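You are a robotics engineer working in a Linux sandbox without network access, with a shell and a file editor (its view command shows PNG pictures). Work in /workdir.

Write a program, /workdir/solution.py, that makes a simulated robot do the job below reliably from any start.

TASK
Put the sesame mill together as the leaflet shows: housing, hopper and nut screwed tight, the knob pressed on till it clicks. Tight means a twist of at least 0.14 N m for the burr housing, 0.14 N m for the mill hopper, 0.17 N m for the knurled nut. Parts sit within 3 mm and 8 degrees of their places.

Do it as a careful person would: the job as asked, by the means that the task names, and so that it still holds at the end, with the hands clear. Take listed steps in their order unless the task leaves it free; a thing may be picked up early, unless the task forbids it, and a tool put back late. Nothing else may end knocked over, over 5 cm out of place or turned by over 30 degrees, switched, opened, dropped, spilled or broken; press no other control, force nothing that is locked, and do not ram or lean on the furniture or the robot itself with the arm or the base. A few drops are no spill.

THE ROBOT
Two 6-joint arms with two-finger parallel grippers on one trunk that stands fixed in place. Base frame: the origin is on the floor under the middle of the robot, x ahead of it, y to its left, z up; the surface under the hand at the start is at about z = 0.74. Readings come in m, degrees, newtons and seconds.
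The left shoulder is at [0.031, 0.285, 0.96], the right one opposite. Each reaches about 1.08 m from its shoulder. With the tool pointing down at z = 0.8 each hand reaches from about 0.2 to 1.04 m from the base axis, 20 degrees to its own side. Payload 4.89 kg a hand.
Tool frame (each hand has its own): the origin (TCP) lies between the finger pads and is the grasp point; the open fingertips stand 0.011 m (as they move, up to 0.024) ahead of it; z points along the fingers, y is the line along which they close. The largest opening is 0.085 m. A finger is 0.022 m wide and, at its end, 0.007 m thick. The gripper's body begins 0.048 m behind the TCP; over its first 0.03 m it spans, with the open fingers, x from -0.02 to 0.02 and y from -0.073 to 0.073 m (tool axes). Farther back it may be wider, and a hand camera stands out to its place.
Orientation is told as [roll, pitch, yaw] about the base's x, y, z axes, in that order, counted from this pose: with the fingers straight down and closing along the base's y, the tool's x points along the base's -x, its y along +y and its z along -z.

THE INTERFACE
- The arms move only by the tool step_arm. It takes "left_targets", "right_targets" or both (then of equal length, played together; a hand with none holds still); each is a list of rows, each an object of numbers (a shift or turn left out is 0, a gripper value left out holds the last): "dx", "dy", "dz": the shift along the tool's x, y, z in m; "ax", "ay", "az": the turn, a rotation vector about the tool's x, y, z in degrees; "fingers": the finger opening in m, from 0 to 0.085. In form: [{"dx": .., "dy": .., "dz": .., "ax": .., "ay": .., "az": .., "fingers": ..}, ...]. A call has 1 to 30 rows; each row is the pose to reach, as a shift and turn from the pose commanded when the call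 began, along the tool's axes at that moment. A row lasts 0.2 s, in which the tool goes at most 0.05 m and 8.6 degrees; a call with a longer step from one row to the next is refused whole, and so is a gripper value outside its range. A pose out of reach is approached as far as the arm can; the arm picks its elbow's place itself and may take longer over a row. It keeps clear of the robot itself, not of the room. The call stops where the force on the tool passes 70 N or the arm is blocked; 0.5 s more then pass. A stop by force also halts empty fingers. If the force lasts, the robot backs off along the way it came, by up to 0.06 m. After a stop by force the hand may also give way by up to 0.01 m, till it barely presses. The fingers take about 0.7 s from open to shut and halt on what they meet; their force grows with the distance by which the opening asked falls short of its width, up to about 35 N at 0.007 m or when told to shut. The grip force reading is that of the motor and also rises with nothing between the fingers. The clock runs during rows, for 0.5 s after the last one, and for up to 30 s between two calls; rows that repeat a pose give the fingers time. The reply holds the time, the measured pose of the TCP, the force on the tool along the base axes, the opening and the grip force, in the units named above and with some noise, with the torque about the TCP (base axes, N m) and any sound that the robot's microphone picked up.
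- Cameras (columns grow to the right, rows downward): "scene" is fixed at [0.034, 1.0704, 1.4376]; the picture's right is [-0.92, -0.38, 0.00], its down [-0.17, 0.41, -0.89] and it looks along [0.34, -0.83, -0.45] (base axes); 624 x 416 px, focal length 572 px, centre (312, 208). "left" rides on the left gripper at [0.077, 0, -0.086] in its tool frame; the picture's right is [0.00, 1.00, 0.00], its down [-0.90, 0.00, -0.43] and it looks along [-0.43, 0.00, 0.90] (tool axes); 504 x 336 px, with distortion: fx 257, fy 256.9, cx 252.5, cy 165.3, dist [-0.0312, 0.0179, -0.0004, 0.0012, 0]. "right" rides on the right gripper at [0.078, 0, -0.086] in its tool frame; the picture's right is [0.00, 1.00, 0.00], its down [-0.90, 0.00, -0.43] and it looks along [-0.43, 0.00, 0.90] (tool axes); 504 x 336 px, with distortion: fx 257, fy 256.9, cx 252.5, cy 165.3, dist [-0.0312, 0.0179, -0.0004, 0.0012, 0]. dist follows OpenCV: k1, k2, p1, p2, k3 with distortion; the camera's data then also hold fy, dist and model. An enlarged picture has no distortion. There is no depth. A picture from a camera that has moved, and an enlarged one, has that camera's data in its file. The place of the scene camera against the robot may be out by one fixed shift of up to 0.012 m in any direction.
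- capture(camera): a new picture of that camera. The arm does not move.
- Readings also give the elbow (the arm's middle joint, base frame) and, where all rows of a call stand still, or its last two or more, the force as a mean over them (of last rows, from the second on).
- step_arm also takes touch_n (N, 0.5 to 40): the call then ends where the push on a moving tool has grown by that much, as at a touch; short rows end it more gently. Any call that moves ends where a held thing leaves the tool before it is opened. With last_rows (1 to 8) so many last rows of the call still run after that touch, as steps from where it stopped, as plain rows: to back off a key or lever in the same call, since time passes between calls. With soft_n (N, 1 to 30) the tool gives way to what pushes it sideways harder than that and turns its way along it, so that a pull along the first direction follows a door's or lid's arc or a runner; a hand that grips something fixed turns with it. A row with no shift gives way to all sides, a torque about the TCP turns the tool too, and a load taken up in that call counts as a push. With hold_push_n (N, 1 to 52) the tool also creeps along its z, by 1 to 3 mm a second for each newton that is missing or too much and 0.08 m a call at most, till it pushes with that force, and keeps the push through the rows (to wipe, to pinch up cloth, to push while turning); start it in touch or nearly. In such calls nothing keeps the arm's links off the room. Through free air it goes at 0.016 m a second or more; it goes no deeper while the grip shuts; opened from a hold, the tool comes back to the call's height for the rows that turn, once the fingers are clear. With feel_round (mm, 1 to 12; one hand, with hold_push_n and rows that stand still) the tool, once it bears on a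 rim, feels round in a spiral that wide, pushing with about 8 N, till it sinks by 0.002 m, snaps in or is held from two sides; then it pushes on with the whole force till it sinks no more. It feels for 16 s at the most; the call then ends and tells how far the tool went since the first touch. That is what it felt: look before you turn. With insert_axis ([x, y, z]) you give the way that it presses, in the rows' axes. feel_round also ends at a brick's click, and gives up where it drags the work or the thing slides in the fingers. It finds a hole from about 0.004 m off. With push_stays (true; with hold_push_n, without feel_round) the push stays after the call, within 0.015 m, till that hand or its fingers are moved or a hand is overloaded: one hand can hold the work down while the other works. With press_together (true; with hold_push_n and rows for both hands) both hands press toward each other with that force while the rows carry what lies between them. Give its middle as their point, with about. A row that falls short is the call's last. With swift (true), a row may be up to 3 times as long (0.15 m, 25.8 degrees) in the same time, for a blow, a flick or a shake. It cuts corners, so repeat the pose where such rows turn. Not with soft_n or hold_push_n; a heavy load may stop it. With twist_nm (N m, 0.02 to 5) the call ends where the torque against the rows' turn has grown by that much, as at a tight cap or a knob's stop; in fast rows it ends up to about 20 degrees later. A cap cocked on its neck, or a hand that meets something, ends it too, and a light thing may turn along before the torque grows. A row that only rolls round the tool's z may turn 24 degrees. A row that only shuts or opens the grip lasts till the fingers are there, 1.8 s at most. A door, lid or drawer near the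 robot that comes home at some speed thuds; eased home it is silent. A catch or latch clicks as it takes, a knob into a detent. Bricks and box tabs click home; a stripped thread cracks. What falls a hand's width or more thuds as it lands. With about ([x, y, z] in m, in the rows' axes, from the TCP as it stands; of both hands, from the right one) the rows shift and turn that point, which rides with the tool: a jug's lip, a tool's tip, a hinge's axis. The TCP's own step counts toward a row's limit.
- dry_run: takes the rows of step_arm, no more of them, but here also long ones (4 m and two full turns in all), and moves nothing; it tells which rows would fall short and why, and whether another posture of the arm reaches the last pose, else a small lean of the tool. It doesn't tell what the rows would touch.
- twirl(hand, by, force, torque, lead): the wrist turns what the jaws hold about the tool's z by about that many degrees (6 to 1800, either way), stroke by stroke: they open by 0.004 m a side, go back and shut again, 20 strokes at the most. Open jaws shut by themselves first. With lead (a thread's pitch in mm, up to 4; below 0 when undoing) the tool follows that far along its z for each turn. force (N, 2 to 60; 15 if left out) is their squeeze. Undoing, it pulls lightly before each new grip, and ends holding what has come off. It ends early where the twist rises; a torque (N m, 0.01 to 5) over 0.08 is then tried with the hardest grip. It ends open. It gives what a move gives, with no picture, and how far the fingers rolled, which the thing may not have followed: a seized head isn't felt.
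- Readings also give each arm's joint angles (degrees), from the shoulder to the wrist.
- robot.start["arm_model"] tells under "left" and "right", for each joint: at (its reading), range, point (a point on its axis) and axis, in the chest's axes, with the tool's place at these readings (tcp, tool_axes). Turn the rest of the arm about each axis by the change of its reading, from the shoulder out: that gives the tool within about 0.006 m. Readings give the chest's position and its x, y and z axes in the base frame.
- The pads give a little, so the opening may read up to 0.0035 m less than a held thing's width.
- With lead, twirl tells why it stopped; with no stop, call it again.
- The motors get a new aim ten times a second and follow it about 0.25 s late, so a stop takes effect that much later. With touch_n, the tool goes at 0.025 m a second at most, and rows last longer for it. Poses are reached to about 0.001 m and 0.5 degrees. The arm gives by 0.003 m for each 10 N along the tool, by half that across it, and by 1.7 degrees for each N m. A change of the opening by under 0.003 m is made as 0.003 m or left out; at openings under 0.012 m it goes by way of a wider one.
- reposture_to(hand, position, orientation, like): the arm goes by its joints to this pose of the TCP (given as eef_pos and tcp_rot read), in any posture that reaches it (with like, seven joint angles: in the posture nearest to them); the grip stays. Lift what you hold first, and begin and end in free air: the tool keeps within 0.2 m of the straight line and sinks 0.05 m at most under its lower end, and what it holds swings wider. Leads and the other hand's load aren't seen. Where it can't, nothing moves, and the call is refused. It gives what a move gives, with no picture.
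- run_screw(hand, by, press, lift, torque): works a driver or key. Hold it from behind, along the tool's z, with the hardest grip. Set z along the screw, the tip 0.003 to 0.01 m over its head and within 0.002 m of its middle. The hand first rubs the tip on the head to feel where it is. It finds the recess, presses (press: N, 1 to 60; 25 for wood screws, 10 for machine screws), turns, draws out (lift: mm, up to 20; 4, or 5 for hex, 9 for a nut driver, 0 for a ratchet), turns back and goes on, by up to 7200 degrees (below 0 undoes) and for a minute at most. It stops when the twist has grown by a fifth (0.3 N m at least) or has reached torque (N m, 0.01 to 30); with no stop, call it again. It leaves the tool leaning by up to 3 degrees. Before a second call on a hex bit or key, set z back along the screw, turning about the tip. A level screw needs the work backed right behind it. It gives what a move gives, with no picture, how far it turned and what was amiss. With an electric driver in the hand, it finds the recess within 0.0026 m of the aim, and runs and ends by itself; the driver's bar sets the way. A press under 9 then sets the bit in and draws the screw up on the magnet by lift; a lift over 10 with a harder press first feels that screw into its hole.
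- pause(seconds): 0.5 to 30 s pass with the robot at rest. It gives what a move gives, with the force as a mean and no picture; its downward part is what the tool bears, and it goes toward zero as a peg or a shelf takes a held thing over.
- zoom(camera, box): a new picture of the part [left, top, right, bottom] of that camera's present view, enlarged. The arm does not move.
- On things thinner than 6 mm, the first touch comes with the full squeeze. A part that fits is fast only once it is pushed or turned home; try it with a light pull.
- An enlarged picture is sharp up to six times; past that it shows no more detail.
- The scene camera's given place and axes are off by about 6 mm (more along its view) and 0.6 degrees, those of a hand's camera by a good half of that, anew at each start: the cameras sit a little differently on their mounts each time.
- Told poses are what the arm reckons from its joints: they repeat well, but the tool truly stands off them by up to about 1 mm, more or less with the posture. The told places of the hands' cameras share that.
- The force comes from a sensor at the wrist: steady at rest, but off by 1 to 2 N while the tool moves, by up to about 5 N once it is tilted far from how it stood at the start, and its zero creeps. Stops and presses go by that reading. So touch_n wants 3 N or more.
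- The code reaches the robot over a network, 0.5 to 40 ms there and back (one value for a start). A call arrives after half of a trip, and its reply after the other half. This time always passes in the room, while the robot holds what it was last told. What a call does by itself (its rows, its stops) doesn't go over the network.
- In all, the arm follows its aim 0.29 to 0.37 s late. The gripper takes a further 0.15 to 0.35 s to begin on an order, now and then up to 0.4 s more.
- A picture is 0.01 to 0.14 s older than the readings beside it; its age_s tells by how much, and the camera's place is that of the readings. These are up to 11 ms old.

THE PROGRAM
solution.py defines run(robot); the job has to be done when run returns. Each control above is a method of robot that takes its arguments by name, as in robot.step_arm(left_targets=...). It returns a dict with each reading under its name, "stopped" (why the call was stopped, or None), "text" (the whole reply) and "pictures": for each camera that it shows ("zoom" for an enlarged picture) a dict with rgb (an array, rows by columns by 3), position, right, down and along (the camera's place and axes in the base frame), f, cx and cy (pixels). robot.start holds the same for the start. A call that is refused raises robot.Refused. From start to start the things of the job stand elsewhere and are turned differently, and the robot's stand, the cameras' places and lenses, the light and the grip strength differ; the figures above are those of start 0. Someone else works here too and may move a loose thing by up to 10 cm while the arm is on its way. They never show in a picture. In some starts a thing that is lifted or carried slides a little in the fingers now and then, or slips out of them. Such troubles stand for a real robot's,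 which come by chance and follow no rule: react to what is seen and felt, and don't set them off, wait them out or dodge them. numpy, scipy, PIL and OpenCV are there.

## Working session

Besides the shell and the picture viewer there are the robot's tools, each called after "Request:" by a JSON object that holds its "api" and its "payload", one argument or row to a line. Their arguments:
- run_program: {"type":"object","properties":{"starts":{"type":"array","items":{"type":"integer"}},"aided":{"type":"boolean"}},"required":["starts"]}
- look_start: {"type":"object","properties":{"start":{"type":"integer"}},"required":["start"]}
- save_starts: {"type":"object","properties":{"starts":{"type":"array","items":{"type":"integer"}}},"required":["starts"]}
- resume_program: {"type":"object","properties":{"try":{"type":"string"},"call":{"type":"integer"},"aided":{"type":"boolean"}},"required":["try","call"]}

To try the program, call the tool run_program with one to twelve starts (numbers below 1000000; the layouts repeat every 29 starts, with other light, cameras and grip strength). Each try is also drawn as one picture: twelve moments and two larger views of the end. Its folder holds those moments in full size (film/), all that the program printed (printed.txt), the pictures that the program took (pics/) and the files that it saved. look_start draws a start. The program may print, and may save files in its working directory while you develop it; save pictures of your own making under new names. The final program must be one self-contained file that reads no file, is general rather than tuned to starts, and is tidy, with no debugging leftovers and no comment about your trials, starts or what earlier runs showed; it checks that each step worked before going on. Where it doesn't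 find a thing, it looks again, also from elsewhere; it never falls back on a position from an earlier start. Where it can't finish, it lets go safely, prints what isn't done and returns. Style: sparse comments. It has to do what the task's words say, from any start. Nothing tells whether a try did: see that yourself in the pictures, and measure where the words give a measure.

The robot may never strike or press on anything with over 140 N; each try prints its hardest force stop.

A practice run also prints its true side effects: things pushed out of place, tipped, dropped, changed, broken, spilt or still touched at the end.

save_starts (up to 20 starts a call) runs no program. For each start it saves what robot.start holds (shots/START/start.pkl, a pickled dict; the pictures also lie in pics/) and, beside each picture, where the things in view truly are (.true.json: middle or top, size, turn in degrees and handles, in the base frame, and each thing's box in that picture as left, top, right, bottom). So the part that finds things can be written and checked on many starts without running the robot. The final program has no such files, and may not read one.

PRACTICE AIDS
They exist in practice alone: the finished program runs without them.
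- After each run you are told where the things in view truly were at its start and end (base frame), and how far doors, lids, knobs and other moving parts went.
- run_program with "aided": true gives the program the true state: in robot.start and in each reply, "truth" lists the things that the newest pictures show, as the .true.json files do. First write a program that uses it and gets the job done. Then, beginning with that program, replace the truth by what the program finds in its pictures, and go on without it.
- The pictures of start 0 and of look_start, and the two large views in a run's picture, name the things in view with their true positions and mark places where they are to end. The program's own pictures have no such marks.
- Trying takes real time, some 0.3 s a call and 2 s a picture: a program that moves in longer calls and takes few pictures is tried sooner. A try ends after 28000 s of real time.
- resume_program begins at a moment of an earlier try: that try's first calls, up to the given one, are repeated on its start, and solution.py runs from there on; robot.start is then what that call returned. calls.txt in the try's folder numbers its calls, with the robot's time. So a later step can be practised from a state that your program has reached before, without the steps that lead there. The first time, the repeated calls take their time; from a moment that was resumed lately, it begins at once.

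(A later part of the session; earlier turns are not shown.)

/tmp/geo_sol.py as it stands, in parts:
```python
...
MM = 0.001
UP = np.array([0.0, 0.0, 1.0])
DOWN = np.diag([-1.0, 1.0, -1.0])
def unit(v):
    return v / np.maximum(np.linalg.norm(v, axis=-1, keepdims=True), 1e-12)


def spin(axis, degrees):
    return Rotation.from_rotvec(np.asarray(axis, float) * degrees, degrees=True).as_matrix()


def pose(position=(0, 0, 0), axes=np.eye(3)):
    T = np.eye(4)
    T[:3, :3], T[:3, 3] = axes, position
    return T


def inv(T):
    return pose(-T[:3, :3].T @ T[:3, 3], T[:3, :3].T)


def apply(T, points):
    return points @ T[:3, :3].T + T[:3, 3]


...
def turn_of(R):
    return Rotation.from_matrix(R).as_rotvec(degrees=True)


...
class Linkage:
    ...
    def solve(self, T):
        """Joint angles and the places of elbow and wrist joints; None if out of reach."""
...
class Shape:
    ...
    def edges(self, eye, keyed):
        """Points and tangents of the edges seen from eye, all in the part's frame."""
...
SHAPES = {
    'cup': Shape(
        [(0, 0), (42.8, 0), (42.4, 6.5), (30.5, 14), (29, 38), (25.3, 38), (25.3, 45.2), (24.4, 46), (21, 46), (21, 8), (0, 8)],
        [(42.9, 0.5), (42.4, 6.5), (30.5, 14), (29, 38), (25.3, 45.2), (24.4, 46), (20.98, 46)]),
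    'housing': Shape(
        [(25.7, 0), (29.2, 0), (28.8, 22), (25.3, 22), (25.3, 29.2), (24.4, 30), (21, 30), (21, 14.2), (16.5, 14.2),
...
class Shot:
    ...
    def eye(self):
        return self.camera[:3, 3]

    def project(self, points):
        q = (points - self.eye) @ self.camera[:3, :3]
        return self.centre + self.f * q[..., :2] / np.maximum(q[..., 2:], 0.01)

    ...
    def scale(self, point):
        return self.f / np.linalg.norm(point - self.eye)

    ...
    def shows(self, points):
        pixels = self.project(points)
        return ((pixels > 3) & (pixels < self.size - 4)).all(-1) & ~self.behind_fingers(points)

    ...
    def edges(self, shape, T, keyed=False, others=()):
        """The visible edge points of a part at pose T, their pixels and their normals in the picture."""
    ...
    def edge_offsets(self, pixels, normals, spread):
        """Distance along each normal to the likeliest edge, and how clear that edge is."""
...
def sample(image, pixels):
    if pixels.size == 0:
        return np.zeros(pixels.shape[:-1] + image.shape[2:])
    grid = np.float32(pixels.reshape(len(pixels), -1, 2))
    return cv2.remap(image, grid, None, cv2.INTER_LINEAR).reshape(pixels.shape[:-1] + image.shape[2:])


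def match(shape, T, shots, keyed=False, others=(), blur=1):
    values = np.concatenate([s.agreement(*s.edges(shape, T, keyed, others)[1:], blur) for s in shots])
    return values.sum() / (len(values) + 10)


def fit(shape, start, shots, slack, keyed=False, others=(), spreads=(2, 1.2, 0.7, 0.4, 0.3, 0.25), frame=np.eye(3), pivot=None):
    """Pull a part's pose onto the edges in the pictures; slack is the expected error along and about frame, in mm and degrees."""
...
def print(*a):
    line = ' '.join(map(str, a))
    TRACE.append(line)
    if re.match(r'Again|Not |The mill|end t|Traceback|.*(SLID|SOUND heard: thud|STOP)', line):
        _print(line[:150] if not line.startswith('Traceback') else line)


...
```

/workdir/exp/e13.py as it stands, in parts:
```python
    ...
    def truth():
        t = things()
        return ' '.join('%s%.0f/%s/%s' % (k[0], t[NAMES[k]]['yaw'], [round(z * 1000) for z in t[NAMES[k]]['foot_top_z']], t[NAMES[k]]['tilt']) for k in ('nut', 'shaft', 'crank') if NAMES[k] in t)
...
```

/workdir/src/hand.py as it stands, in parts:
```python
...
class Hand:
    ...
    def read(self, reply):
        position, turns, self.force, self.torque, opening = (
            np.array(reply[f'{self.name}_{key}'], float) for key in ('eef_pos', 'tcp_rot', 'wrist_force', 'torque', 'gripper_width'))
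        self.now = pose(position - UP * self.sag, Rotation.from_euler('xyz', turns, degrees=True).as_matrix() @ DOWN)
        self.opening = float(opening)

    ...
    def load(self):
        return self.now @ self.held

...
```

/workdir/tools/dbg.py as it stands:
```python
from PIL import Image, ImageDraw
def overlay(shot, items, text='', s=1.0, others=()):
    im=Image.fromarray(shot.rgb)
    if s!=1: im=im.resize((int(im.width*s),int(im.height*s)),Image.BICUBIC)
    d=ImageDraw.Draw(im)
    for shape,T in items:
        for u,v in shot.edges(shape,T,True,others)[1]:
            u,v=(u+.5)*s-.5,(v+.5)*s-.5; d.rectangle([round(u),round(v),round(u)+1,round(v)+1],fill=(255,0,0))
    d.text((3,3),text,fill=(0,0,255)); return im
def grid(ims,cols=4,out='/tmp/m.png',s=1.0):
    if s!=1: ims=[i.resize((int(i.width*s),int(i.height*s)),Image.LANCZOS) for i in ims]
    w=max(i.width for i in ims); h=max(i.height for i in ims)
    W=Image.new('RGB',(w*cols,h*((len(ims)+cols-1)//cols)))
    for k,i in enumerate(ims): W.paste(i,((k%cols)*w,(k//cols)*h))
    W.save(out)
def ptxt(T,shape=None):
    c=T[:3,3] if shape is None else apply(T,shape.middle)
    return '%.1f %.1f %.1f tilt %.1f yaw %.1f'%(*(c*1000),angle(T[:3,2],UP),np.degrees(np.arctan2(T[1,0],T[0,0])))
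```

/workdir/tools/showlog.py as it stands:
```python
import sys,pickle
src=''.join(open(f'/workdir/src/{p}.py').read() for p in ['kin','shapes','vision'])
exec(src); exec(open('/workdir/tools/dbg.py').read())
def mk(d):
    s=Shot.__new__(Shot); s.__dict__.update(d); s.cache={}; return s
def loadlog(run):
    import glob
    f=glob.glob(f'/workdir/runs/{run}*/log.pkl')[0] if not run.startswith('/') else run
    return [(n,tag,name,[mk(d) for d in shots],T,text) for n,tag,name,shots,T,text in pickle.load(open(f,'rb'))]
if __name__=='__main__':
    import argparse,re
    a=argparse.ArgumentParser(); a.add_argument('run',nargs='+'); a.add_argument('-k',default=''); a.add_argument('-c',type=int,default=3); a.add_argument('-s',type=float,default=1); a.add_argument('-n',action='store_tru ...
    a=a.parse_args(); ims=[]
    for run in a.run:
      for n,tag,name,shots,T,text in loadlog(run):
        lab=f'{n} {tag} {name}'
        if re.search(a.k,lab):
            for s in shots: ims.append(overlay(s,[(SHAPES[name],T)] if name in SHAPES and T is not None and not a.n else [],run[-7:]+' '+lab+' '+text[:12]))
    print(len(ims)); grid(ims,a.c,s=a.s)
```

View /tmp/m.png

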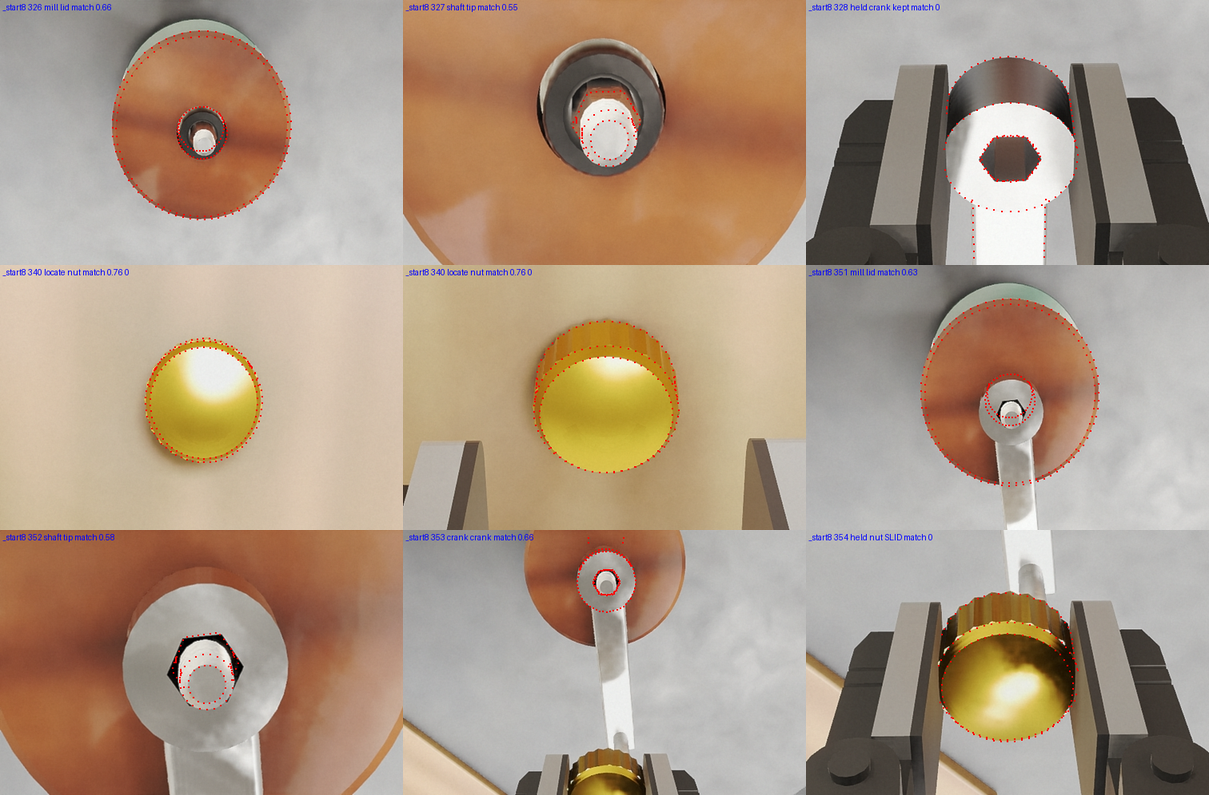

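```bash
cd /workdir; grep -h SLID runs/034*/trace.txt | cut -c1-170; cat > /tmp/a.py <<'E'
import sys; sys.path.insert(0,'/workdir/tools')
from showlog import *
ims=[]
for run in ('034_start13','034_start15','034_start18','034_start8'):
  for n,tag,name,shots,T,text in loadlog(run):
    if tag=='held' and 'SLID' in text:
        ims.append(overlay(shots[0],[(SHAPES[name],T)],f'{run[-7:]} {n} {name}'))
grid(ims,4,s=0.8)
E
python /tmp/a.py
```

```text
[159] held cone (743.1 75.5 907.2 t1.5>-135 y38.4) SLID match 0.46 (-0.8 0.0 -38.6 t0.0>-122 y30.0) -> (-1.1 -0.3 -37.5 t1.5>-126 y38.3)
[204] held sleeve (745.1 75.2 902.7 t0.8>-82 y-0.1) SLID match 0.71 (0.2 -0.5 -48.9 t0.0>-114 y-0.1) -> (2.3 -0.5 -51.5 t0.8>-81 y-0.1)
[367] held nut (645.3 -195.5 773.8 t6.5>13 y-0.1) SLID match 0.33 (1.4 0.5 -31.2 t15.4>-179 y-15.5) -> (-2.8 0.0 -28.5 t9.0>-179 y-15.2)
[434] held nut (650.1 -190.5 776.0 t15.6>-134 y-1.2) SLID match 0.25 (1.8 0.5 -30.8 t15.1>180 y-45.9) -> (2.3 0.4 -24.9 t30.9>-180 y-49.1)
[195] held sleeve (473.6 21.2 902.1 t0.5>66 y-0.0) SLID match 0.73 (0.3 0.5 -49.1 t0.2>180 y0.1) -> (2.2 0.3 -52.0 t0.5>99 y0.1)
[174] held ring (680.3 -58.9 903.8 t1.4>-146 y-84.5) SLID match 0.50 (-0.3 -0.4 -40.2 t0.5>101 y-105.3) -> (0.8 -0.1 -41.3 t1.5>-175 y-105.4)
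[197] held sleeve (679.9 -80.3 898.9 t4.9>-0 y0.3) SLID match 0.69 (0.0 0.1 -48.1 t0.4>89 y0.1) -> (-2.0 -0.4 -49.6 t4.8>3 y0.0)
[283] held crank (624.6 -20.2 906.1 t1.7>-88 y89.9) SLID match 0.70 (0.8 -0.2 -26.6 t0.5>-180 y0.0) -> (1.0 0.1 -27.8 t1.5>175 y-0.2)
[173] held shaft (842.7 76.8 822.2 t1.4>35 y29.2) SLID match 0.56 (-0.1 -1.1 -95.7 t0.2>-180 y-29.9) -> (0.9 -0.2 -97.0 t1.2>-25 y-30.5)
[195] held cone (841.9 73.6 903.9 t0.5>137 y97.3) SLID match 0.69 (-0.0 -0.1 -39.0 t0.2>-117 y30.1) -> (-0.1 -0.4 -38.1 t0.4>69 y38.0)
[240] held sleeve (845.1 75.7 902.5 t0.8>37 y60.2) SLID match 0.67 (-0.1 -0.1 -48.4 t0.2>-153 y0.2) -> (1.5 -0.3 -48.7 t0.5>-12 y0.2)
[354] held nut (773.7 68.0 902.3 t0.8>-71 y135.1) SLID match 0.68 (-0.1 0.2 -27.5 t0.0>-177 y0.1) -> (1.1 -0.1 -28.1 t0.8>164 y0.1)
```

View /tmp/m.png

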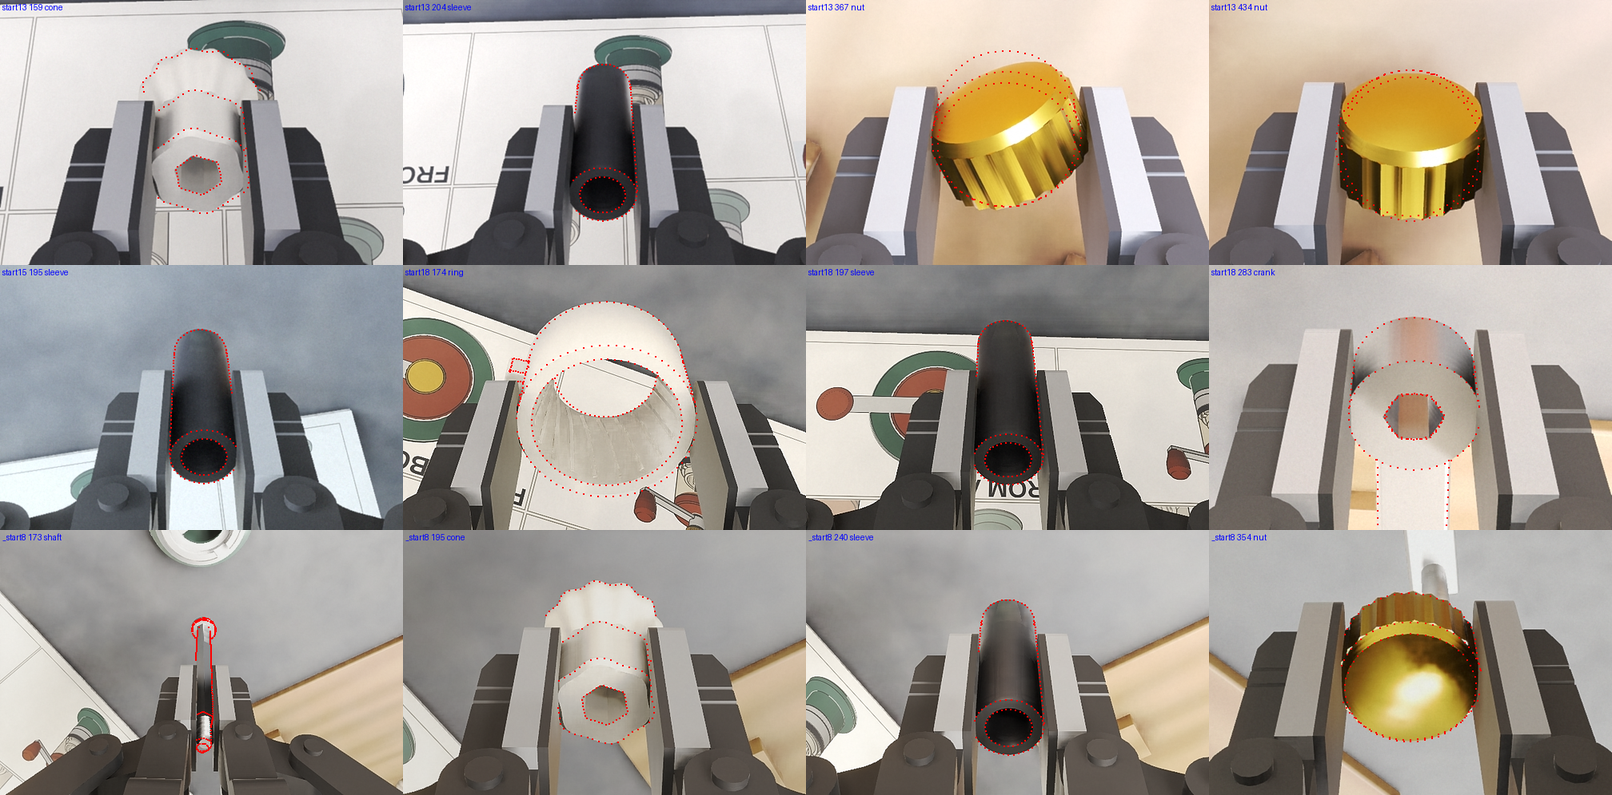

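```bash
cd /workdir; ls runs; cat > /tmp/held.py <<'E'
import sys,glob,re; sys.path.insert(0,'/workdir/tools')
from showlog import *
import os,pickle
out=[]
for f in sorted(glob.glob('/workdir/runs/03[0-9]*/log.pkl')):
    for n,tag,name,shots,T,text in loadlog(f):
        if tag=='held':
            m=re.search(r'\(([-\d.]+) ([-\d.]+) ([-\d.]+) t([-\d.]+)>([-\d.]+) y([-\d.]+)\) ->',text)
            x,y,z,t,h,yaw=map(float,m.groups())
            R=spin(spin(UP,h)@[0,1,0],t)@spin(UP,yaw)
            held=pose(axes=DOWN)@pose(np.array([x,y,z])*MM,R)
            out.append((f.split('/')[3],n,name,{k:v for k,v in shots[0].__dict__.items() if k!='cache'},held))
pickle.dump(out,open('/tmp/held.pkl','wb')); print(len(out))
E
python /tmp/held.py
cat > /tmp/a.py <<'E'
import sys,glob,re; sys.path.insert(0,'/workdir/tools')
from showlog import *
D=pickle.load(open('/tmp/held.pkl','rb'))
for part in SHAPES:
  for run,n,name,d,held in D:
    if name!=part: continue
    s=mk(d); sh=SHAPES[name]; T0=s.tool@held
    T=fit(sh,T0,[s],[2,0.5,3,1,5,3],True,frame=s.tool[:3,:3])
    c0,c1=apply(T0,sh.middle),apply(T,sh.middle)
    ray=unit(c0-s.eye); dd=(c1-c0)/MM; loc=s.tool[:3,:3].T@dd
    side=np.cross(s.tool[:3,1],ray)
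    print(name,run,n,'along %.1f across %.1f y %.1f'%(dd@ray,dd@side,loc[1]),'turn',np.round(turn_of(s.tool[:3,:3].T@T[:3,:3]@T0[:3,:3].T@s.tool[:3,:3]),1),'m %.2f %.2f'%(match(sh,T0,[s],True),match(sh,T,[s],True)),'open %.1f'%(s.opening/MM))
E
python /tmp/a.py
```

```text
003_start0
004_start0
005_start0
006_start0
007_start18
008_start0
008_start1
008_start10
008_start11
008_start2
008_start3
008_start4
008_start5
008_start6
008_start7
008_start8
008_start9
009_start18
010_start18
011_start18
012_start18
013_start18
014_start18
015_start18
016_start18
017_start18
018_start18
019_start18
020_start18
021_start18
022_start18
023_start18
024_start18
025_start18
026_start18
027_start18
028_start18
029_start18
030_start0
030_start13
030_start15
030_start8
031_start0
031_start13
031_start15
031_start8
032_start0
032_start13
032_start15
032_start18
033_start0
034_start13
034_start15
034_start18
034_start8
76
cup 034_start8 113 along 0.3 across -0.5 y 0.1 turn [ 0.1 -0.1 -0. ] m 0.65 0.75 open 58.8
housing 032_start0 102 along 0.1 across 0.1 y -0.2 turn [ 0.1 -0.3  0.4] m 0.54 0.57 open 58.0
housing 032_start13 101 along 0.5 across -0.2 y -0.2 turn [-0.  -0.2  0.4] m 0.59 0.61 open 58.0
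housing 032_start13 110 along 0.5 across -0.1 y 0.0 turn [-0.  -0.4  0.3] m 0.58 0.58 open 58.0
housing 032_start13 119 along 0.4 across -0.1 y 0.1 turn [-0.1 -0.3  0.3] m 0.60 0.60 open 58.0
housing 032_start13 127 along 2.0 across 0.9 y -0.0 turn [-0.2 -1.5  3.5] m 0.18 0.29 open 57.6
housing 032_start13 148 along -0.7 across -0.1 y 0.7 turn [0.1 0.1 0.1] m 0.44 0.67 open 58.0
housing 032_start15 95 along -0.1 across -0.1 y -0.1 turn [ 0.1 -0.4  1.3] m 0.55 0.58 open 57.7
housing 034_start13 96 along 0.1 across 0.1 y -1.0 turn [-0.7 -0.3  0.2] m 0.29 0.63 open 58.0
housing 034_start15 87 along -0.1 across 0.1 y 0.3 turn [ 0.1 -0.3  0.2] m 0.62 0.71 open 57.7
housing 034_start18 89 along 0.3 across 0.2 y 0.1 turn [-0.1 -0.2  0.3] m 0.68 0.73 open 58.1
housing 034_start8 132 along 0.5 across -0.3 y -0.7 turn [0.2 0.3 0.5] m 0.40 0.71 open 58.0
shaft 032_start0 149 along 0.4 across -0.2 y 0.1 turn [-0.4  0.8  0.4] m 0.44 0.50 open 7.2
shaft 032_start13 252 along 2.2 across -0.9 y -0.2 turn [ 0.4  0.5 -0.1] m 0.43 0.52 open 7.2
shaft 032_start13 261 along 2.3 across -0.5 y -0.1 turn [-0.   0.3 -0.6] m 0.49 0.50 open 7.2
shaft 032_start13 270 along 2.8 across -0.5 y -0.1 turn [ 0.1  0.6 -0.2] m 0.50 0.52 open 7.2
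shaft 032_start13 278 along 3.0 across 0.1 y -0.0 turn [-0.1  1.5 -0.3] m 0.49 0.49 open 7.2
shaft 032_start13 299 along 1.3 across 0.3 y -0.2 turn [ 0.6  0.2 -0.3] m 0.43 0.54 open 6.8
shaft 032_start13 308 along 2.7 across 0.3 y 0.0 turn [ 0.4  1.2 -0.1] m 0.43 0.54 open 6.8
shaft 032_start15 142 along -0.1 across 0.2 y -0.1 turn [ 0.3 -0.5  0.5] m 0.34 0.39 open 6.7
shaft 034_start13 137 along -2.1 across -0.2 y -0.8 turn [ 0.3 -0.3 -0.2] m 0.21 0.50 open 7.2
shaft 034_start15 128 along 0.0 across 0.2 y 0.3 turn [ 0.3 -0.4 -0.1] m 0.39 0.44 open 6.7
shaft 034_start18 130 along 1.8 across -0.3 y -0.6 turn [ 0.3  0.6 -0. ] m 0.24 0.39 open 6.7
shaft 034_start8 173 along 0.4 across -0.4 y 0.3 turn [-0.5  0.4  0.6] m 0.36 0.53 open 6.8
cone 032_start0 174 along -0.3 across 0.1 y 0.1 turn [-0.2 -0.1 -0.4] m 0.59 0.64 open 18.0
cone 032_start13 328 along -1.2 across -0.3 y -0.6 turn [0.6 0.  0.1] m 0.29 0.70 open 18.0
cone 032_start15 167 along -0.7 across -0.1 y 0.8 turn [-0.4 -0.  -0.2] m 0.35 0.75 open 17.9
cone 034_start13 159 along -1.5 across 0.0 y -0.6 turn [-0.9  0.1 -5.9] m 0.20 0.38 open 17.2
cone 034_start15 150 along -0.6 across 0.0 y -0.3 turn [ 0.5 -0.1 -0. ] m 0.65 0.75 open 17.9
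cone 034_start18 152 along -0.1 across 0.2 y -0.4 turn [ 0.2  0.1 -0.4] m 0.47 0.68 open 18.1
cone 034_start8 195 along -1.0 across -0.4 y -0.2 turn [ 0.6  0.2 -7.8] m 0.25 0.69 open 17.7
ring 032_start0 199 along 1.6 across -0.2 y 0.2 turn [-0.4 -1.1  0.2] m 0.46 0.58 open 40.9
ring 032_start15 192 along 1.5 across 0.1 y 0.5 turn [ 0.3 -1.  -0.3] m 0.39 0.51 open 40.9
ring 032_start15 213 along 1.1 across 0.3 y 0.7 turn [ 0.3 -0.9 -0.3] m 0.29 0.54 open 40.9
ring 032_start15 231 along 0.0 across 0.3 y 0.9 turn [-0.  -0.7  0.7] m 0.22 0.55 open 40.9
ring 032_start15 252 along 0.6 across -0.3 y 0.8 turn [ 0.1 -0.6  1. ] m 0.22 0.53 open 40.9
ring 032_start15 273 along 0.9 across -0.0 y 1.2 turn [ 0.7 -0.1  0.2] m 0.13 0.54 open 40.9
ring 032_start15 294 along 0.6 across 0.1 y 0.3 turn [-0.3 -0.7  0.6] m 0.46 0.55 open 40.9
ring 034_start13 181 along 0.4 across -0.1 y -0.8 turn [-0.5 -1.8 -0.2] m 0.22 0.47 open 40.8
ring 034_start15 172 along 1.6 across 0.2 y 0.1 turn [ 0.1 -1.1 -0.2] m 0.43 0.57 open 40.9
ring 034_start18 174 along 1.2 across -0.1 y 0.1 turn [-0.6 -1.3  0.1] m 0.40 0.50 open 40.7
ring 034_start8 217 along 1.5 across -0.2 y -0.6 turn [ 0.1 -0.7  0.5] m 0.31 0.59 open 40.8
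sleeve 032_start0 225 along 2.5 across -0.1 y -0.1 turn [ 0.1  0.1 -0. ] m 0.58 0.68 open 14.8
sleeve 032_start15 320 along 2.4 across -0.1 y -0.4 turn [ 0.4  0.1 -0. ] m 0.52 0.72 open 14.8
sleeve 034_start13 204 along 3.0 across -0.2 y -0.3 turn [-0.8  0.   0. ] m 0.41 0.71 open 14.9
sleeve 034_start15 195 along 3.1 across 0.1 y -0.1 turn [ 0.5 -0.   0. ] m 0.53 0.73 open 14.8
sleeve 034_start18 197 along 0.9 across 1.0 y -0.6 turn [-0.1  4.7  0.1] m 0.38 0.68 open 14.8
sleeve 034_start8 240 along 1.3 across -1.4 y -0.2 turn [-0.   0.7  0. ] m 0.18 0.67 open 14.8
hopper 032_start0 250 along -0.2 across 0.4 y 0.8 turn [ 0.1 -0.3  0. ] m 0.42 0.70 open 57.6
hopper 034_start13 226 along 0.2 across 0.2 y 0.3 turn [ 0.2 -0.2 -0. ] m 0.58 0.68 open 58.0
hopper 034_start15 216 along -0.7 across 0.3 y 1.3 turn [-0.1  0.4 -0.5] m 0.33 0.67 open 57.7
hopper 034_start15 235 along -0.1 across 0.3 y -0.1 turn [ 0.1 -0.3  0. ] m 0.62 0.69 open 58.0
hopper 034_start18 218 along -0.4 across 0.1 y 0.1 turn [ 0.1 -0.2  0. ] m 0.60 0.64 open 58.1
hopper 034_start8 263 along -0.0 across -0.2 y -0.4 turn [-0.2  0.1  0. ] m 0.60 0.71 open 58.0
lid 032_start0 295 along -0.3 across 0.3 y 0.5 turn [ 0.3 -0.3  0. ] m 0.49 0.77 open 57.6
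lid 034_start13 268 along 0.3 across 0.2 y 1.0 turn [ 0.3 -0.2  0. ] m 0.44 0.78 open 58.0
lid 034_start15 277 along 0.0 across 0.2 y -0.6 turn [ 0.8 -0.   0. ] m 0.67 0.82 open 57.7
lid 034_start18 260 along 0.2 across 0.1 y -0.1 turn [ 0.1 -0.1  0. ] m 0.75 0.77 open 57.7
lid 034_start8 305 along -0.0 across -0.4 y 0.1 turn [-0.4 -0.   0. ] m 0.66 0.76 open 57.6
crank 032_start0 321 along 0.3 across -0.2 y -0.0 turn [-0.2 -0.7 -0.1] m 0.70 0.76 open 18.7
crank 034_start13 289 along 0.1 across -0.2 y 0.1 turn [ 0.  -0.7  0.1] m 0.58 0.73 open 18.8
crank 034_start15 300 along 0.1 across -0.4 y -0.4 turn [-0.2 -0.7 -0. ] m 0.32 0.75 open 18.8
crank 034_start18 283 along 0.7 across 0.7 y 0.3 turn [ 0.2 -0.9  0.1] m 0.16 0.69 open 18.9
crank 034_start8 328 along 0.3 across -0.4 y 0.2 turn [-0.2 -0.6  0.7] m 0.43 0.77 open 18.9
nut 032_start0 348 along 0.3 across -0.1 y 0.7 turn [-0.6 -0.9 -0.1] m 0.39 0.68 open 23.9
nut 034_start13 367 along -1.8 across 0.9 y -0.3 turn [-0.  -6.4 -0.2] m 0.22 0.24 open 25.6
nut 034_start13 434 along -6.8 across -0.3 y -0.1 turn [-0.1 -9.3 -0.5] m 0.10 0.18 open 23.6
nut 034_start15 324 along -0.0 across -0.0 y -0.1 turn [ 0.1 -0.8  0. ] m 0.68 0.72 open 24.1
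nut 034_start18 308 along 0.8 across -0.3 y 0.3 turn [ 0.  -0.7  0. ] m 0.56 0.72 open 23.7
nut 034_start8 354 along 0.9 across -0.6 y -0.3 turn [ 0.3 -0.7  0. ] m 0.33 0.68 open 23.6
knob 032_start0 514 along 1.1 across 0.3 y 0.7 turn [ 0.   2.5 -0.1] m 0.33 0.76 open 23.9
knob 032_start0 536 along -1.5 across 0.2 y 0.9 turn [ 0.9 -1.1  0.1] m 0.46 0.82 open 23.6
knob 034_start15 434 along -0.4 across 0.5 y 0.0 turn [-0.1 -1.  -1.7] m 0.59 0.80 open 23.5
knob 034_start15 454 along -1.4 across -0.1 y -0.7 turn [ 0.6 -1.2  0.1] m 0.45 0.79 open 23.5
knob 034_start18 418 along -0.7 across -0.4 y -0.4 turn [-0.   0.7 -0.3] m 0.64 0.81 open 23.7
knob 034_start18 438 along -0.9 across 0.3 y 0.2 turn [ 0.2 -0.9  0. ] m 0.72 0.80 open 23.7
```

```bash
cd /workdir; cat > /tmp/a.py <<'E'
import sys,glob,re; sys.path.insert(0,'/workdir/tools')
from showlog import *
D=pickle.load(open('/tmp/held.pkl','rb'))
skip={('034_start18',197),('034_start8',240),('034_start18',283),('034_start13',367),('034_start13',434),('032_start13',127),('034_start13',159)}
loc=[(name,s,T) for f in sorted(glob.glob('/workdir/runs/03[24]*/log.pkl')) for n,tag,name,shots,T,text in loadlog(f) if tag=='locate' and match(SHAPES[name],T,shots,True)>0.5 for s in shots]
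for part in ['sleeve','ring','cone','knob','shaft','nut']:
  sh=SHAPES[part]
  sets={'held':[],'loc':[(s,T) for name,s,T in loc if name==part]}
  for run,n,name,d,held in D:
    if name!=part or (run,n) in skip: continue
    s=mk(d); sets['held'].append((s,fit(sh,s.tool@held,[s],[0.15,1,0.1,0.5,0.1,5],True,frame=s.tool[:3,:3])))
  for kind,items in sets.items():
    G={}
    for s,T in items:
        pts,pix,nor=s.edges(sh,T,True); q=apply(inv(T),pts); tang=None
        sc=s.scale(apply(T,sh.middle))
        off,cl=s.edge_offsets(pix,nor,0.35*MM*sc)
        rad=unit(q*[1,1,0])@T[:3,:3].T
        dr=((s.project(pts+1e-4*rad)-pix)*nor).sum(1)*10; dz=((s.project(pts+1e-4*T[:3,2])-pix)*nor).sum(1)*10
        for k in range(len(q)):
            key=('side',) if abs(dz[k])<0.02*sc*MM and part in('sleeve','ring','nut','shaft') else (round(np.hypot(*q[k,:2])/MM,1) if part not in('cone',) else 0,round(q[k,2]/MM,1))
            G.setdefault(key,[]).append((dr[k]/sc/MM,dz[k]/sc/MM,off[k]/sc/MM,cl[k]))
    for key,v in G.items():
        v=np.array(v)
        if len(v)<40: continue
        x=np.zeros(2)
        for _ in range(8):
            w=v[:,3]/(1+((v[:,2]-v[:,:2]@x)/0.15)**2); x=np.linalg.solve(v[:,:2].T*w@v[:,:2]+np.eye(2)*0.5,v[:,:2].T*w@v[:,2])
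        print(part,kind,tuple(map(str,key)),len(v),'dr %.2f dz %.2f'%tuple(x),'clear %.2f'%v[:,3].mean())
E
python /tmp/a.py
```

```text
sleeve held ('7.4', '0.0') 81 dr -0.10 dz 0.67 clear 0.95
sleeve held ('side',) 186 dr -0.03 dz 0.00 clear 0.91
sleeve held ('7.3', '45.0') 147 dr -0.20 dz -0.12 clear 0.89
sleeve held ('4.9', '45.0') 118 dr -0.00 dz -0.05 clear 0.94
sleeve loc ('side',) 764 dr -0.08 dz -0.01 clear 0.95
sleeve loc ('7.4', '0.0') 186 dr 0.05 dz 0.99 clear 0.87
sleeve loc ('7.3', '45.0') 461 dr -0.11 dz -0.05 clear 0.96
sleeve loc ('4.9', '45.0') 334 dr -0.02 dz 0.04 clear 0.99
ring held ('side',) 401 dr 0.03 dz 0.04 clear 0.93
ring held ('20.4', '0.0') 362 dr 0.03 dz 1.28 clear 0.94
ring held ('20.3', '24.0') 753 dr -0.20 dz -0.04 clear 0.83
ring held ('17.0', '24.0') 384 dr 0.03 dz -0.02 clear 0.86
ring held ('16.9', '24.0') 392 dr 0.03 dz -0.01 clear 0.80
ring held ('13.5', '0.0') 344 dr 0.28 dz 0.71 clear 0.45
ring held ('24.3', '9.0') 48 dr 0.31 dz 0.20 clear 0.99
ring loc ('side',) 643 dr 0.00 dz 0.13 clear 0.96
ring loc ('20.3', '24.0') 761 dr 0.01 dz -0.26 clear 0.90
ring loc ('16.9', '24.0') 445 dr -0.04 dz 0.07 clear 0.97
ring loc ('17.0', '24.0') 348 dr -0.03 dz 0.03 clear 0.96
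ring loc ('13.5', '0.0') 607 dr 0.10 dz 0.83 clear 0.88
ring loc ('23.6', '9.0') 41 dr -0.10 dz 0.22 clear 0.76
ring loc ('24.2', '9.0') 42 dr -0.22 dz 0.31 clear 0.75
ring loc ('24.4', '9.0') 84 dr 0.18 dz -0.00 clear 0.72
ring loc ('24.3', '9.0') 126 dr 0.22 dz -0.13 clear 0.65
ring loc ('22.5', '15.0') 41 dr -0.28 dz -0.01 clear 0.97
ring loc ('23.1', '15.0') 41 dr -0.28 dz -0.02 clear 0.98
ring loc ('23.6', '15.0') 42 dr -0.26 dz 0.01 clear 0.98
ring loc ('24.2', '15.0') 41 dr -0.35 dz -0.01 clear 0.99
ring loc ('24.4', '15.0') 85 dr 0.09 dz 0.10 clear 0.98
ring loc ('24.3', '15.0') 126 dr 0.20 dz 0.03 clear 0.99
ring loc ('20.4', '0.0') 207 dr -0.10 dz 0.49 clear 0.91
cone held ('0', '26.3') 216 dr -0.01 dz 0.10 clear 0.97
cone held ('0', '25.3') 274 dr 0.03 dz 0.04 clear 0.95
cone held ('0', '12.9') 162 dr 0.00 dz -0.13 clear 0.83
cone held ('0', '1.5') 189 dr -0.03 dz -0.23 clear 0.94
cone loc ('0', '26.3') 504 dr -0.01 dz -0.04 clear 0.99
cone loc ('0', '25.3') 672 dr 0.09 dz -0.14 clear 0.89
cone loc ('0', '12.9') 400 dr -0.08 dz -0.18 clear 0.68
cone loc ('0', '1.5') 815 dr 0.03 dz 0.36 clear 0.93
knob held ('7.8', '0.0') 101 dr 0.05 dz 0.07 clear 0.99
knob held ('12.0', '24.0') 109 dr -0.05 dz 0.21 clear 0.97
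knob held ('9.0', '28.3') 48 dr -0.03 dz 0.06 clear 0.91
knob loc ('7.8', '0.0') 207 dr 0.00 dz 0.08 clear 0.95
knob loc ('12.0', '24.0') 271 dr -0.02 dz 0.09 clear 0.96
knob loc ('9.0', '28.3') 72 dr 0.07 dz -0.12 clear 0.95
knob loc ('11.8', '16.0') 61 dr 0.02 dz -0.07 clear 0.97
shaft held ('2.0', '0.0') 61 dr -0.36 dz 0.19 clear 0.99
shaft held ('7.0', '11.0') 266 dr -0.05 dz 1.06 clear 0.96
shaft held ('side',) 1119 dr -0.10 dz 0.02 clear 0.87
shaft held ('7.0', '13.7') 372 dr 0.03 dz -0.34 clear 0.97
shaft held ('2.0', '107.5') 240 dr 0.02 dz -0.08 clear 0.83
shaft held ('2.9', '106.0') 260 dr -0.00 dz 0.08 clear 0.91
shaft held ('3.9', '93.5') 76 dr -0.10 dz 0.03 clear 0.68
shaft held ('3.6', '93.5') 67 dr 0.03 dz -0.12 clear 0.59
shaft held ('3.5', '93.5') 68 dr -0.08 dz -0.03 clear 0.49
shaft loc ('7.0', '11.0') 371 dr 0.04 dz -0.18 clear 0.93
shaft loc ('side',) 2194 dr 0.01 dz 0.02 clear 0.86
shaft loc ('7.0', '13.7') 443 dr 0.00 dz 0.26 clear 0.96
shaft loc ('2.0', '107.5') 304 dr 0.04 dz -0.22 clear 0.87
shaft loc ('2.9', '106.0') 350 dr 0.01 dz 0.09 clear 0.93
shaft loc ('3.9', '93.5') 143 dr -0.01 dz -0.11 clear 0.70
shaft loc ('3.6', '93.5') 134 dr -0.10 dz 0.22 clear 0.61
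shaft loc ('3.5', '93.5') 116 dr -0.17 dz 0.03 clear 0.52
shaft loc ('2.0', '0.0') 41 dr 0.34 dz -0.17 clear 0.95
nut held ('12.1', '3.7') 107 dr -0.08 dz -0.08 clear 0.99
nut held ('12.1', '13.3') 214 dr 0.07 dz 0.04 clear 0.97
nut held ('11.0', '15.1') 220 dr 0.02 dz 0.03 clear 0.93
nut loc ('12.1', '3.7') 256 dr 0.01 dz 0.14 clear 0.96
nut loc ('side',) 246 dr -0.01 dz 0.02 clear 0.97
nut loc ('12.1', '13.3') 559 dr -0.08 dz -0.06 clear 0.92
nut loc ('11.0', '15.1') 519 dr 0.02 dz 0.02 clear 0.94
```

```bash
cd /workdir; cat tools/truth.py | head -30; cat tools/geo.py; cat exp/f1.py; cat tools/build.py; grep -h "check" runs/034*/trace.txt
```

```text
import json,collections
def load(i):
    T={}
    for c in ['scene','left','right']:
        for t in json.load(open(f'/workdir/shots/{i}/pics/000_{c}.true.json'))['things']: T[t['name']]=t
    return T
"""geometric dry run with true places and stubbed vision: finds reach and route failures"""
import sys, time
args=sys.argv[1:]; sys.argv=['x']
exec(open('/workdir/tools/mock.py').read().split("if __name__")[0])
import io, contextlib
class M2(Mock):
    def step_arm(s,**k):
        job=s.job; h=next(h for h in job.hands if h.name+'_targets' in k); A=s.T[h.name]; y0=yaw_of(A@pose(axes=DOWN))
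        for r in k[h.name+'_targets']:
            B=A@pose([r.get(x,0) for x in('dx','dy','dz')],spin([r.get(x,0) for x in('ax','ay','az')],1))
            sl=h.links.slack(B)
            if sl<s.low[0]: s.low=(sl,s.step,h.name,ptxt(B@pose(axes=DOWN)),sys._getframe(2).f_code.co_name,sys._getframe(3).f_code.co_name)
            if job.boards and sl>=2:
                g=job.room(h,[B],job.body(h),job.fixtures[:2])
                if g<s.gap[0]: s.gap=(g,s.step)
        o=Mock.step_arm(s,**{a:b for a,b in k.items() if a!='twist_nm'})
        r=k[h.name+'_targets'][-1]
        if 'fingers' in r:
            s.w[h.name]=r['fingers'] if r['fingers']>0 else width_of(s.want)
        if 'touch_n' in k and h.part and h.part!='cup':
            place=job.place_of(h.part); L=s.T[h.name]@h.held
            stop=place[2]+(THREADS[h.part][1]*MM if h.part in THREADS else 0)
            if np.linalg.norm(L[:2,3]-place[:2])<0.005 and L[2,3]<stop:
                s.T[h.name]=shifted(s.T[h.name],UP*(stop-L[2,3])); s.turn=0
                o=s.reply(); o['stopped']='as much as was asked'; return o
        o=s.reply()
        if 'touch_n' in k and s.step=='knob' and not h.part: o['stopped']='as much as was asked' if s.w[h.name]<0.02 else None
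        if 'hold_push_n' in k and s.step=='knob': o['text']='heard: snap'
        if h.part in THREADS and h.part in job.mill:
            if 'twist_nm' in k:
                s.turn+=(y0-yaw_of(s.T[h.name]@pose(axes=DOWN))+30)%360-30
                if s.turn>(2400 if h.part=='nut' else 530):
                    o['stopped']='amount asked'
                    if h.part!='nut': h.held=h.held@pose((0,0,-0.004))
            if s.turn>(2400 if h.part=='nut' else 530): o[h.name+'_torque']=[0,0,0.25]
        return o
for i in (map(int,args) if args else range(29)):
    m=M2(i); job=Job(m); m.job=job; m.low=(99,); m.gap=(9,); m.turn=0; m.step='prep'; t=time.time()
    G['TRUTH']=[load(i)]; G['snapshot']=lambda *a:None
    m.start['truth']=list(load(i).values())
    try: true_survey(job)
    except KeyError:
        job.fixtures=[Solid(pose((1.087,0.095,0.873),spin([0,1,0],36))@pose((0.1,0,0)),0.1,0.21,0.165),Solid(pose((2.277,0,1)),1,3,3)]
    def locate(hand,name):
        middle=middle_of(name,job.parts[name]); top=middle+UP*SHAPES[name].height/2*abs(job.parts[name][2,2])
        job.travel(hand,job.view_from_above(hand,top,0.165)); job.travel(hand,job.view_from_above(hand,middle,0.19+(0.054 if name=='shaft' else 0),-3)); m.want=name
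    job.locate=locate; job.measure_mill=lambda h:True; job.measure_shaft=job.measure_crank=job.inspect=lambda h:None; job.confirm=lambda h,n:None
    out=io.StringIO()
    try:
        with contextlib.redirect_stdout(out):
            job.draw_near()
            for name in ORDER:
                m.step=name; job.fit_part(name)
            for h in job.hands: job.park(h)
        res='ok'
    except Failure as e: res='FAIL %s %s'%(m.step,e)
    L=out.getvalue().split('\n')
    if os.environ.get('V'): print('\n'.join(l for l in L if re.search(os.environ['V'],l)))
    print(i,res,'rows',m.rows,'calls',m.n,'slack',np.round(m.low[0]),m.low[1:],'leaflet %.0f'%(m.gap[0]*1000),m.gap[1:],[l.split()[2]+l.split()[5] for l in L if 'gripped' in l and 'merit' in l and float(l.split()[5])<12],[l for l in L if 'Again' in l][:2],'%.0fs'%(time.time()-t),flush=True)
def main(robot):
    job = Job(robot)
    job.prepare()
    snapshot(job, 'pre_housing')
    print('missing', [n for n in ORDER if n not in job.parts])
import sys, pickle, zlib, base64, re, argparse
a=argparse.ArgumentParser(); a.add_argument('--exp'); a.add_argument('--state'); a.add_argument('--final',action='store_true'); a.add_argument('--out',default='/workdir/solution.py')
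a=a.parse_args()
import os
parts=[p for p in ['kin','shapes','vision','hand','survey','scene','search','job'] if os.path.exists(f'/workdir/src/{p}.py')]
s=''.join(open(f'/workdir/src/{p}.py').read() for p in parts)
enc=lambda o: repr(base64.b64encode(zlib.compress(pickle.dumps(o))).decode())
if a.final:
    s=''.join(l for l in s.splitlines(True) if not l.rstrip().endswith('# DEV'))
else:
    s=s.replace('def run(robot):','def main(robot):')
    s+=open('/workdir/src/dev.py').read()
    exec(open('/workdir/tools/truth.py').read())
    st=pickle.load(open('/workdir/shots/0/start.pkl','rb'))
    pics={h:dict(st['pictures'][h],rgb=st['pictures'][h]['rgb']*0) for h in('left','right')}
    s+='\nMODEL = '+enc({'arm_model':st['arm_model'],'pictures':pics,'chest position':st['chest position']})+'\n'
    if a.exp:
        s+='TRUTH = pickle.loads(zlib.decompress(base64.b64decode(%s)))\n'%enc([load(i) for i in range(29)])
    s+='STATE = '+(enc(pickle.load(open(a.state,'rb'))) if a.state else 'None')+'\n'
    if a.exp: s+='\n\n'+open(a.exp).read()
open(a.out,'w').write(s)
compile(s,'solution.py','exec')
[166] check cone (684.9 74.9 794.1 t0.0>-75 y28.1) match 0.36 up -0.1
[188] check ring (685.0 74.8 793.4 t0.6>-83 y52.1) match 0.65 up -0.1
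[157] check cone (414.6 21.7 793.8 t0.2>165 y-30.3) match 0.54 up 0.6
[179] check ring (414.9 21.5 793.1 t0.1>16 y96.5) match 0.66 up 0.5
[159] check cone (623.7 -78.2 794.1 t0.2>-164 y-30.5) match 0.63 up 0.3
[181] check ring (623.3 -78.0 793.3 t0.1>-156 y-84.3) match 0.63 up 0.0
[202] check cone (814.4 24.5 792.9 t0.2>151 y37.9) match 0.61 up 1.4
[224] check ring (815.0 24.3 791.3 t0.1>-18 y-84.3) match 0.67 up 0.4
```

```bash
cd /workdir; cat > /tmp/a.py <<'E'
import numpy as np
exec(open('/workdir/tools/truth.py').read())
for i in range(29):
    T=load(i); c=np.array(T['mill cup']['centre'])
    P={k:np.array(v['centre']) for k,v in T.items() if k not in('mill leaflet','napkin') and 'board' not in k}
    lo=min(P,key=lambda k:P[k][0])
    B=[np.array(T[k]['centre']) for k in('burr board','crank board') if k in T]
    print(i,'cup %.3f %.3f'%tuple(c[:2]),'front',lo,'%.3f'%(P[lo][0]-c[0]),'boards',[np.round(b[:2]-c[:2],2).tolist() for b in B],'y %.2f %.2f'%(min(p[1] for p in P.values())-c[1],max(p[1] for p in P.values())-c[1]),[k for k in T if k not in P and 'board' not in k and 'leaflet' not in k], 'leaf yaw',T.get('mill leaflet',{}).get('yaw'))
E
python /tmp/a.py; cat > /tmp/b.py <<'E'
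import sys,glob; sys.path.insert(0,'/workdir/tools')
from showlog import *
ims=[]
for run in ['034_start13','034_start15','034_start18','034_start8','032_start0']:
    L=[l for l in loadlog(run) if l[1]=='survey'][1]
    g=np.stack(np.meshgrid(np.arange(1.15,0.0,-0.003),np.arange(0.8,-0.8,-0.003),[0.74],indexing='ij'),-1)[:,:,0]
    acc=np.zeros(g.shape); W=np.zeros(g.shape[:2])+1e-9
    for s in L[3]:
        w=s.shows(g.reshape(-1,3)).reshape(g.shape[:2])/np.linalg.norm(g-s.eye,axis=-1)**8
        acc+=sample(s.rgb,s.project(g))*w[...,None]; W+=w
    ims.append(Image.fromarray(np.uint8(acc/W[...,None])))
grid(ims,3)
E
python /tmp/b.py
```

```text
0 cup 0.501 -0.068 front hopper lid -0.261 boards [[-0.08, 0.31], [-0.07, -0.26]] y -0.47 0.45 [] leaf yaw -94.0
1 cup 0.512 0.022 front burr housing -0.126 boards [[0.01, 0.29], [0.0, -0.34]] y -0.53 0.39 [] leaf yaw -94.0
2 cup 0.655 0.056 front burr housing -0.268 boards [[-0.1, 0.3], [-0.1, -0.31]] y -0.44 0.30 [] leaf yaw -94.0
3 cup 0.600 -0.069 front mill hopper -0.180 boards [[-0.04, 0.32], [-0.02, -0.29]] y -0.36 0.45 [] leaf yaw -94.0
4 cup 0.617 -0.103 front burr housing -0.207 boards [[-0.03, 0.27], [-0.05, -0.33]] y -0.47 0.39 [] leaf yaw None
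5 cup 0.507 0.007 front spacer sleeve -0.252 boards [[-0.12, 0.24], [-0.09, -0.31]] y -0.37 0.38 [] leaf yaw -100.0
6 cup 0.469 -0.079 front ring burr -0.157 boards [[-0.03, 0.28], [-0.0, -0.3]] y -0.30 0.45 [] leaf yaw -80.0
7 cup 0.512 -0.062 front burr housing -0.104 boards [[0.02, 0.31], [-0.01, -0.3]] y -0.39 0.42 [] leaf yaw -87.0
8 cup 0.853 0.026 front mill hopper -0.225 boards [[-0.08, 0.31], [-0.08, -0.29]] y -0.42 0.37 [] leaf yaw None
9 cup 0.586 0.063 front hopper lid -0.173 boards [[-0.01, 0.32], [-0.02, -0.25]] y -0.30 0.44 [] leaf yaw -93.0
10 cup 0.700 0.037 front burr housing -0.223 boards [[-0.06, 0.24], [-0.1, -0.3]] y -0.43 0.41 [] leaf yaw None
11 cup 0.607 -0.056 front hopper lid -0.226 boards [[-0.09, 0.32], [-0.08, -0.23]] y -0.39 0.53 [] leaf yaw -85.0
12 cup 0.435 -0.056 front hopper lid -0.155 boards [[0.0, 0.24], [-0.03, -0.33]] y -0.41 0.40 [] leaf yaw -92.0
13 cup 0.680 0.075 front crank knob -0.218 boards [[-0.09, 0.29], [-0.08, -0.3]] y -0.41 0.41 [] leaf yaw -89.0
14 cup 0.612 -0.031 front mill hopper -0.162 boards [[-0.1, 0.24], [-0.08, -0.27]] y -0.49 0.39 ['napkin'] leaf yaw -93.0
15 cup 0.416 0.022 front mill hopper -0.134 boards [[0.0, 0.25], [0.02, -0.35]] y -0.49 0.33 [] leaf yaw -79.0
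16 cup 0.458 0.007 front burr housing -0.142 boards [[0.01, 0.37], [0.02, -0.26]] y -0.38 0.52 [] leaf yaw -85.0
17 cup 0.461 -0.017 front spacer sleeve -0.165 boards [[-0.01, 0.24], [0.01, -0.33]] y -0.46 0.30 [] leaf yaw -87.0
18 cup 0.623 -0.077 front burr housing -0.161 boards [[-0.07, 0.32], [-0.05, -0.27]] y -0.36 0.52 [] leaf yaw -91.0
19 cup 0.522 0.039 front burr housing -0.186 boards [[-0.04, 0.29], [-0.07, -0.29]] y -0.33 0.26 [] leaf yaw -88.0
20 cup 0.628 -0.015 front hopper lid -0.170 boards [[-0.06, 0.26], [-0.05, -0.33]] y -0.53 0.38 [] leaf yaw None
21 cup 0.456 -0.085 front hopper lid -0.184 boards [[-0.06, 0.32], [-0.04, -0.26]] y -0.33 0.43 [] leaf yaw -97.0
22 cup 0.600 -0.034 front crank knob -0.169 boards [[-0.08, 0.33], [-0.06, -0.29]] y -0.37 0.50 [] leaf yaw -89.0
23 cup 0.536 0.059 front mill hopper -0.153 boards [[-0.01, 0.34], [-0.01, -0.3]] y -0.45 0.54 [] leaf yaw -83.0
24 cup 0.503 -0.060 front mill hopper -0.172 boards [[-0.03, 0.3], [-0.02, -0.27]] y -0.44 0.51 [] leaf yaw -87.0
25 cup 0.670 -0.066 front hopper lid -0.254 boards [[-0.09, 0.27], [-0.1, -0.35]] y -0.45 0.39 [] leaf yaw -92.0
26 cup 0.599 -0.098 front crank knob -0.134 boards [[-0.03, 0.28], [-0.03, -0.29]] y -0.51 0.50 [] leaf yaw -102.0
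27 cup 0.620 0.092 front ring burr -0.111 boards [[-0.01, 0.29], [0.0, -0.26]] y -0.38 0.44 [] leaf yaw None
28 cup 0.580 0.077 front ring burr -0.161 boards [[-0.05, 0.28], [-0.07, -0.33]] y -0.43 0.29 [] leaf yaw -90.0
```

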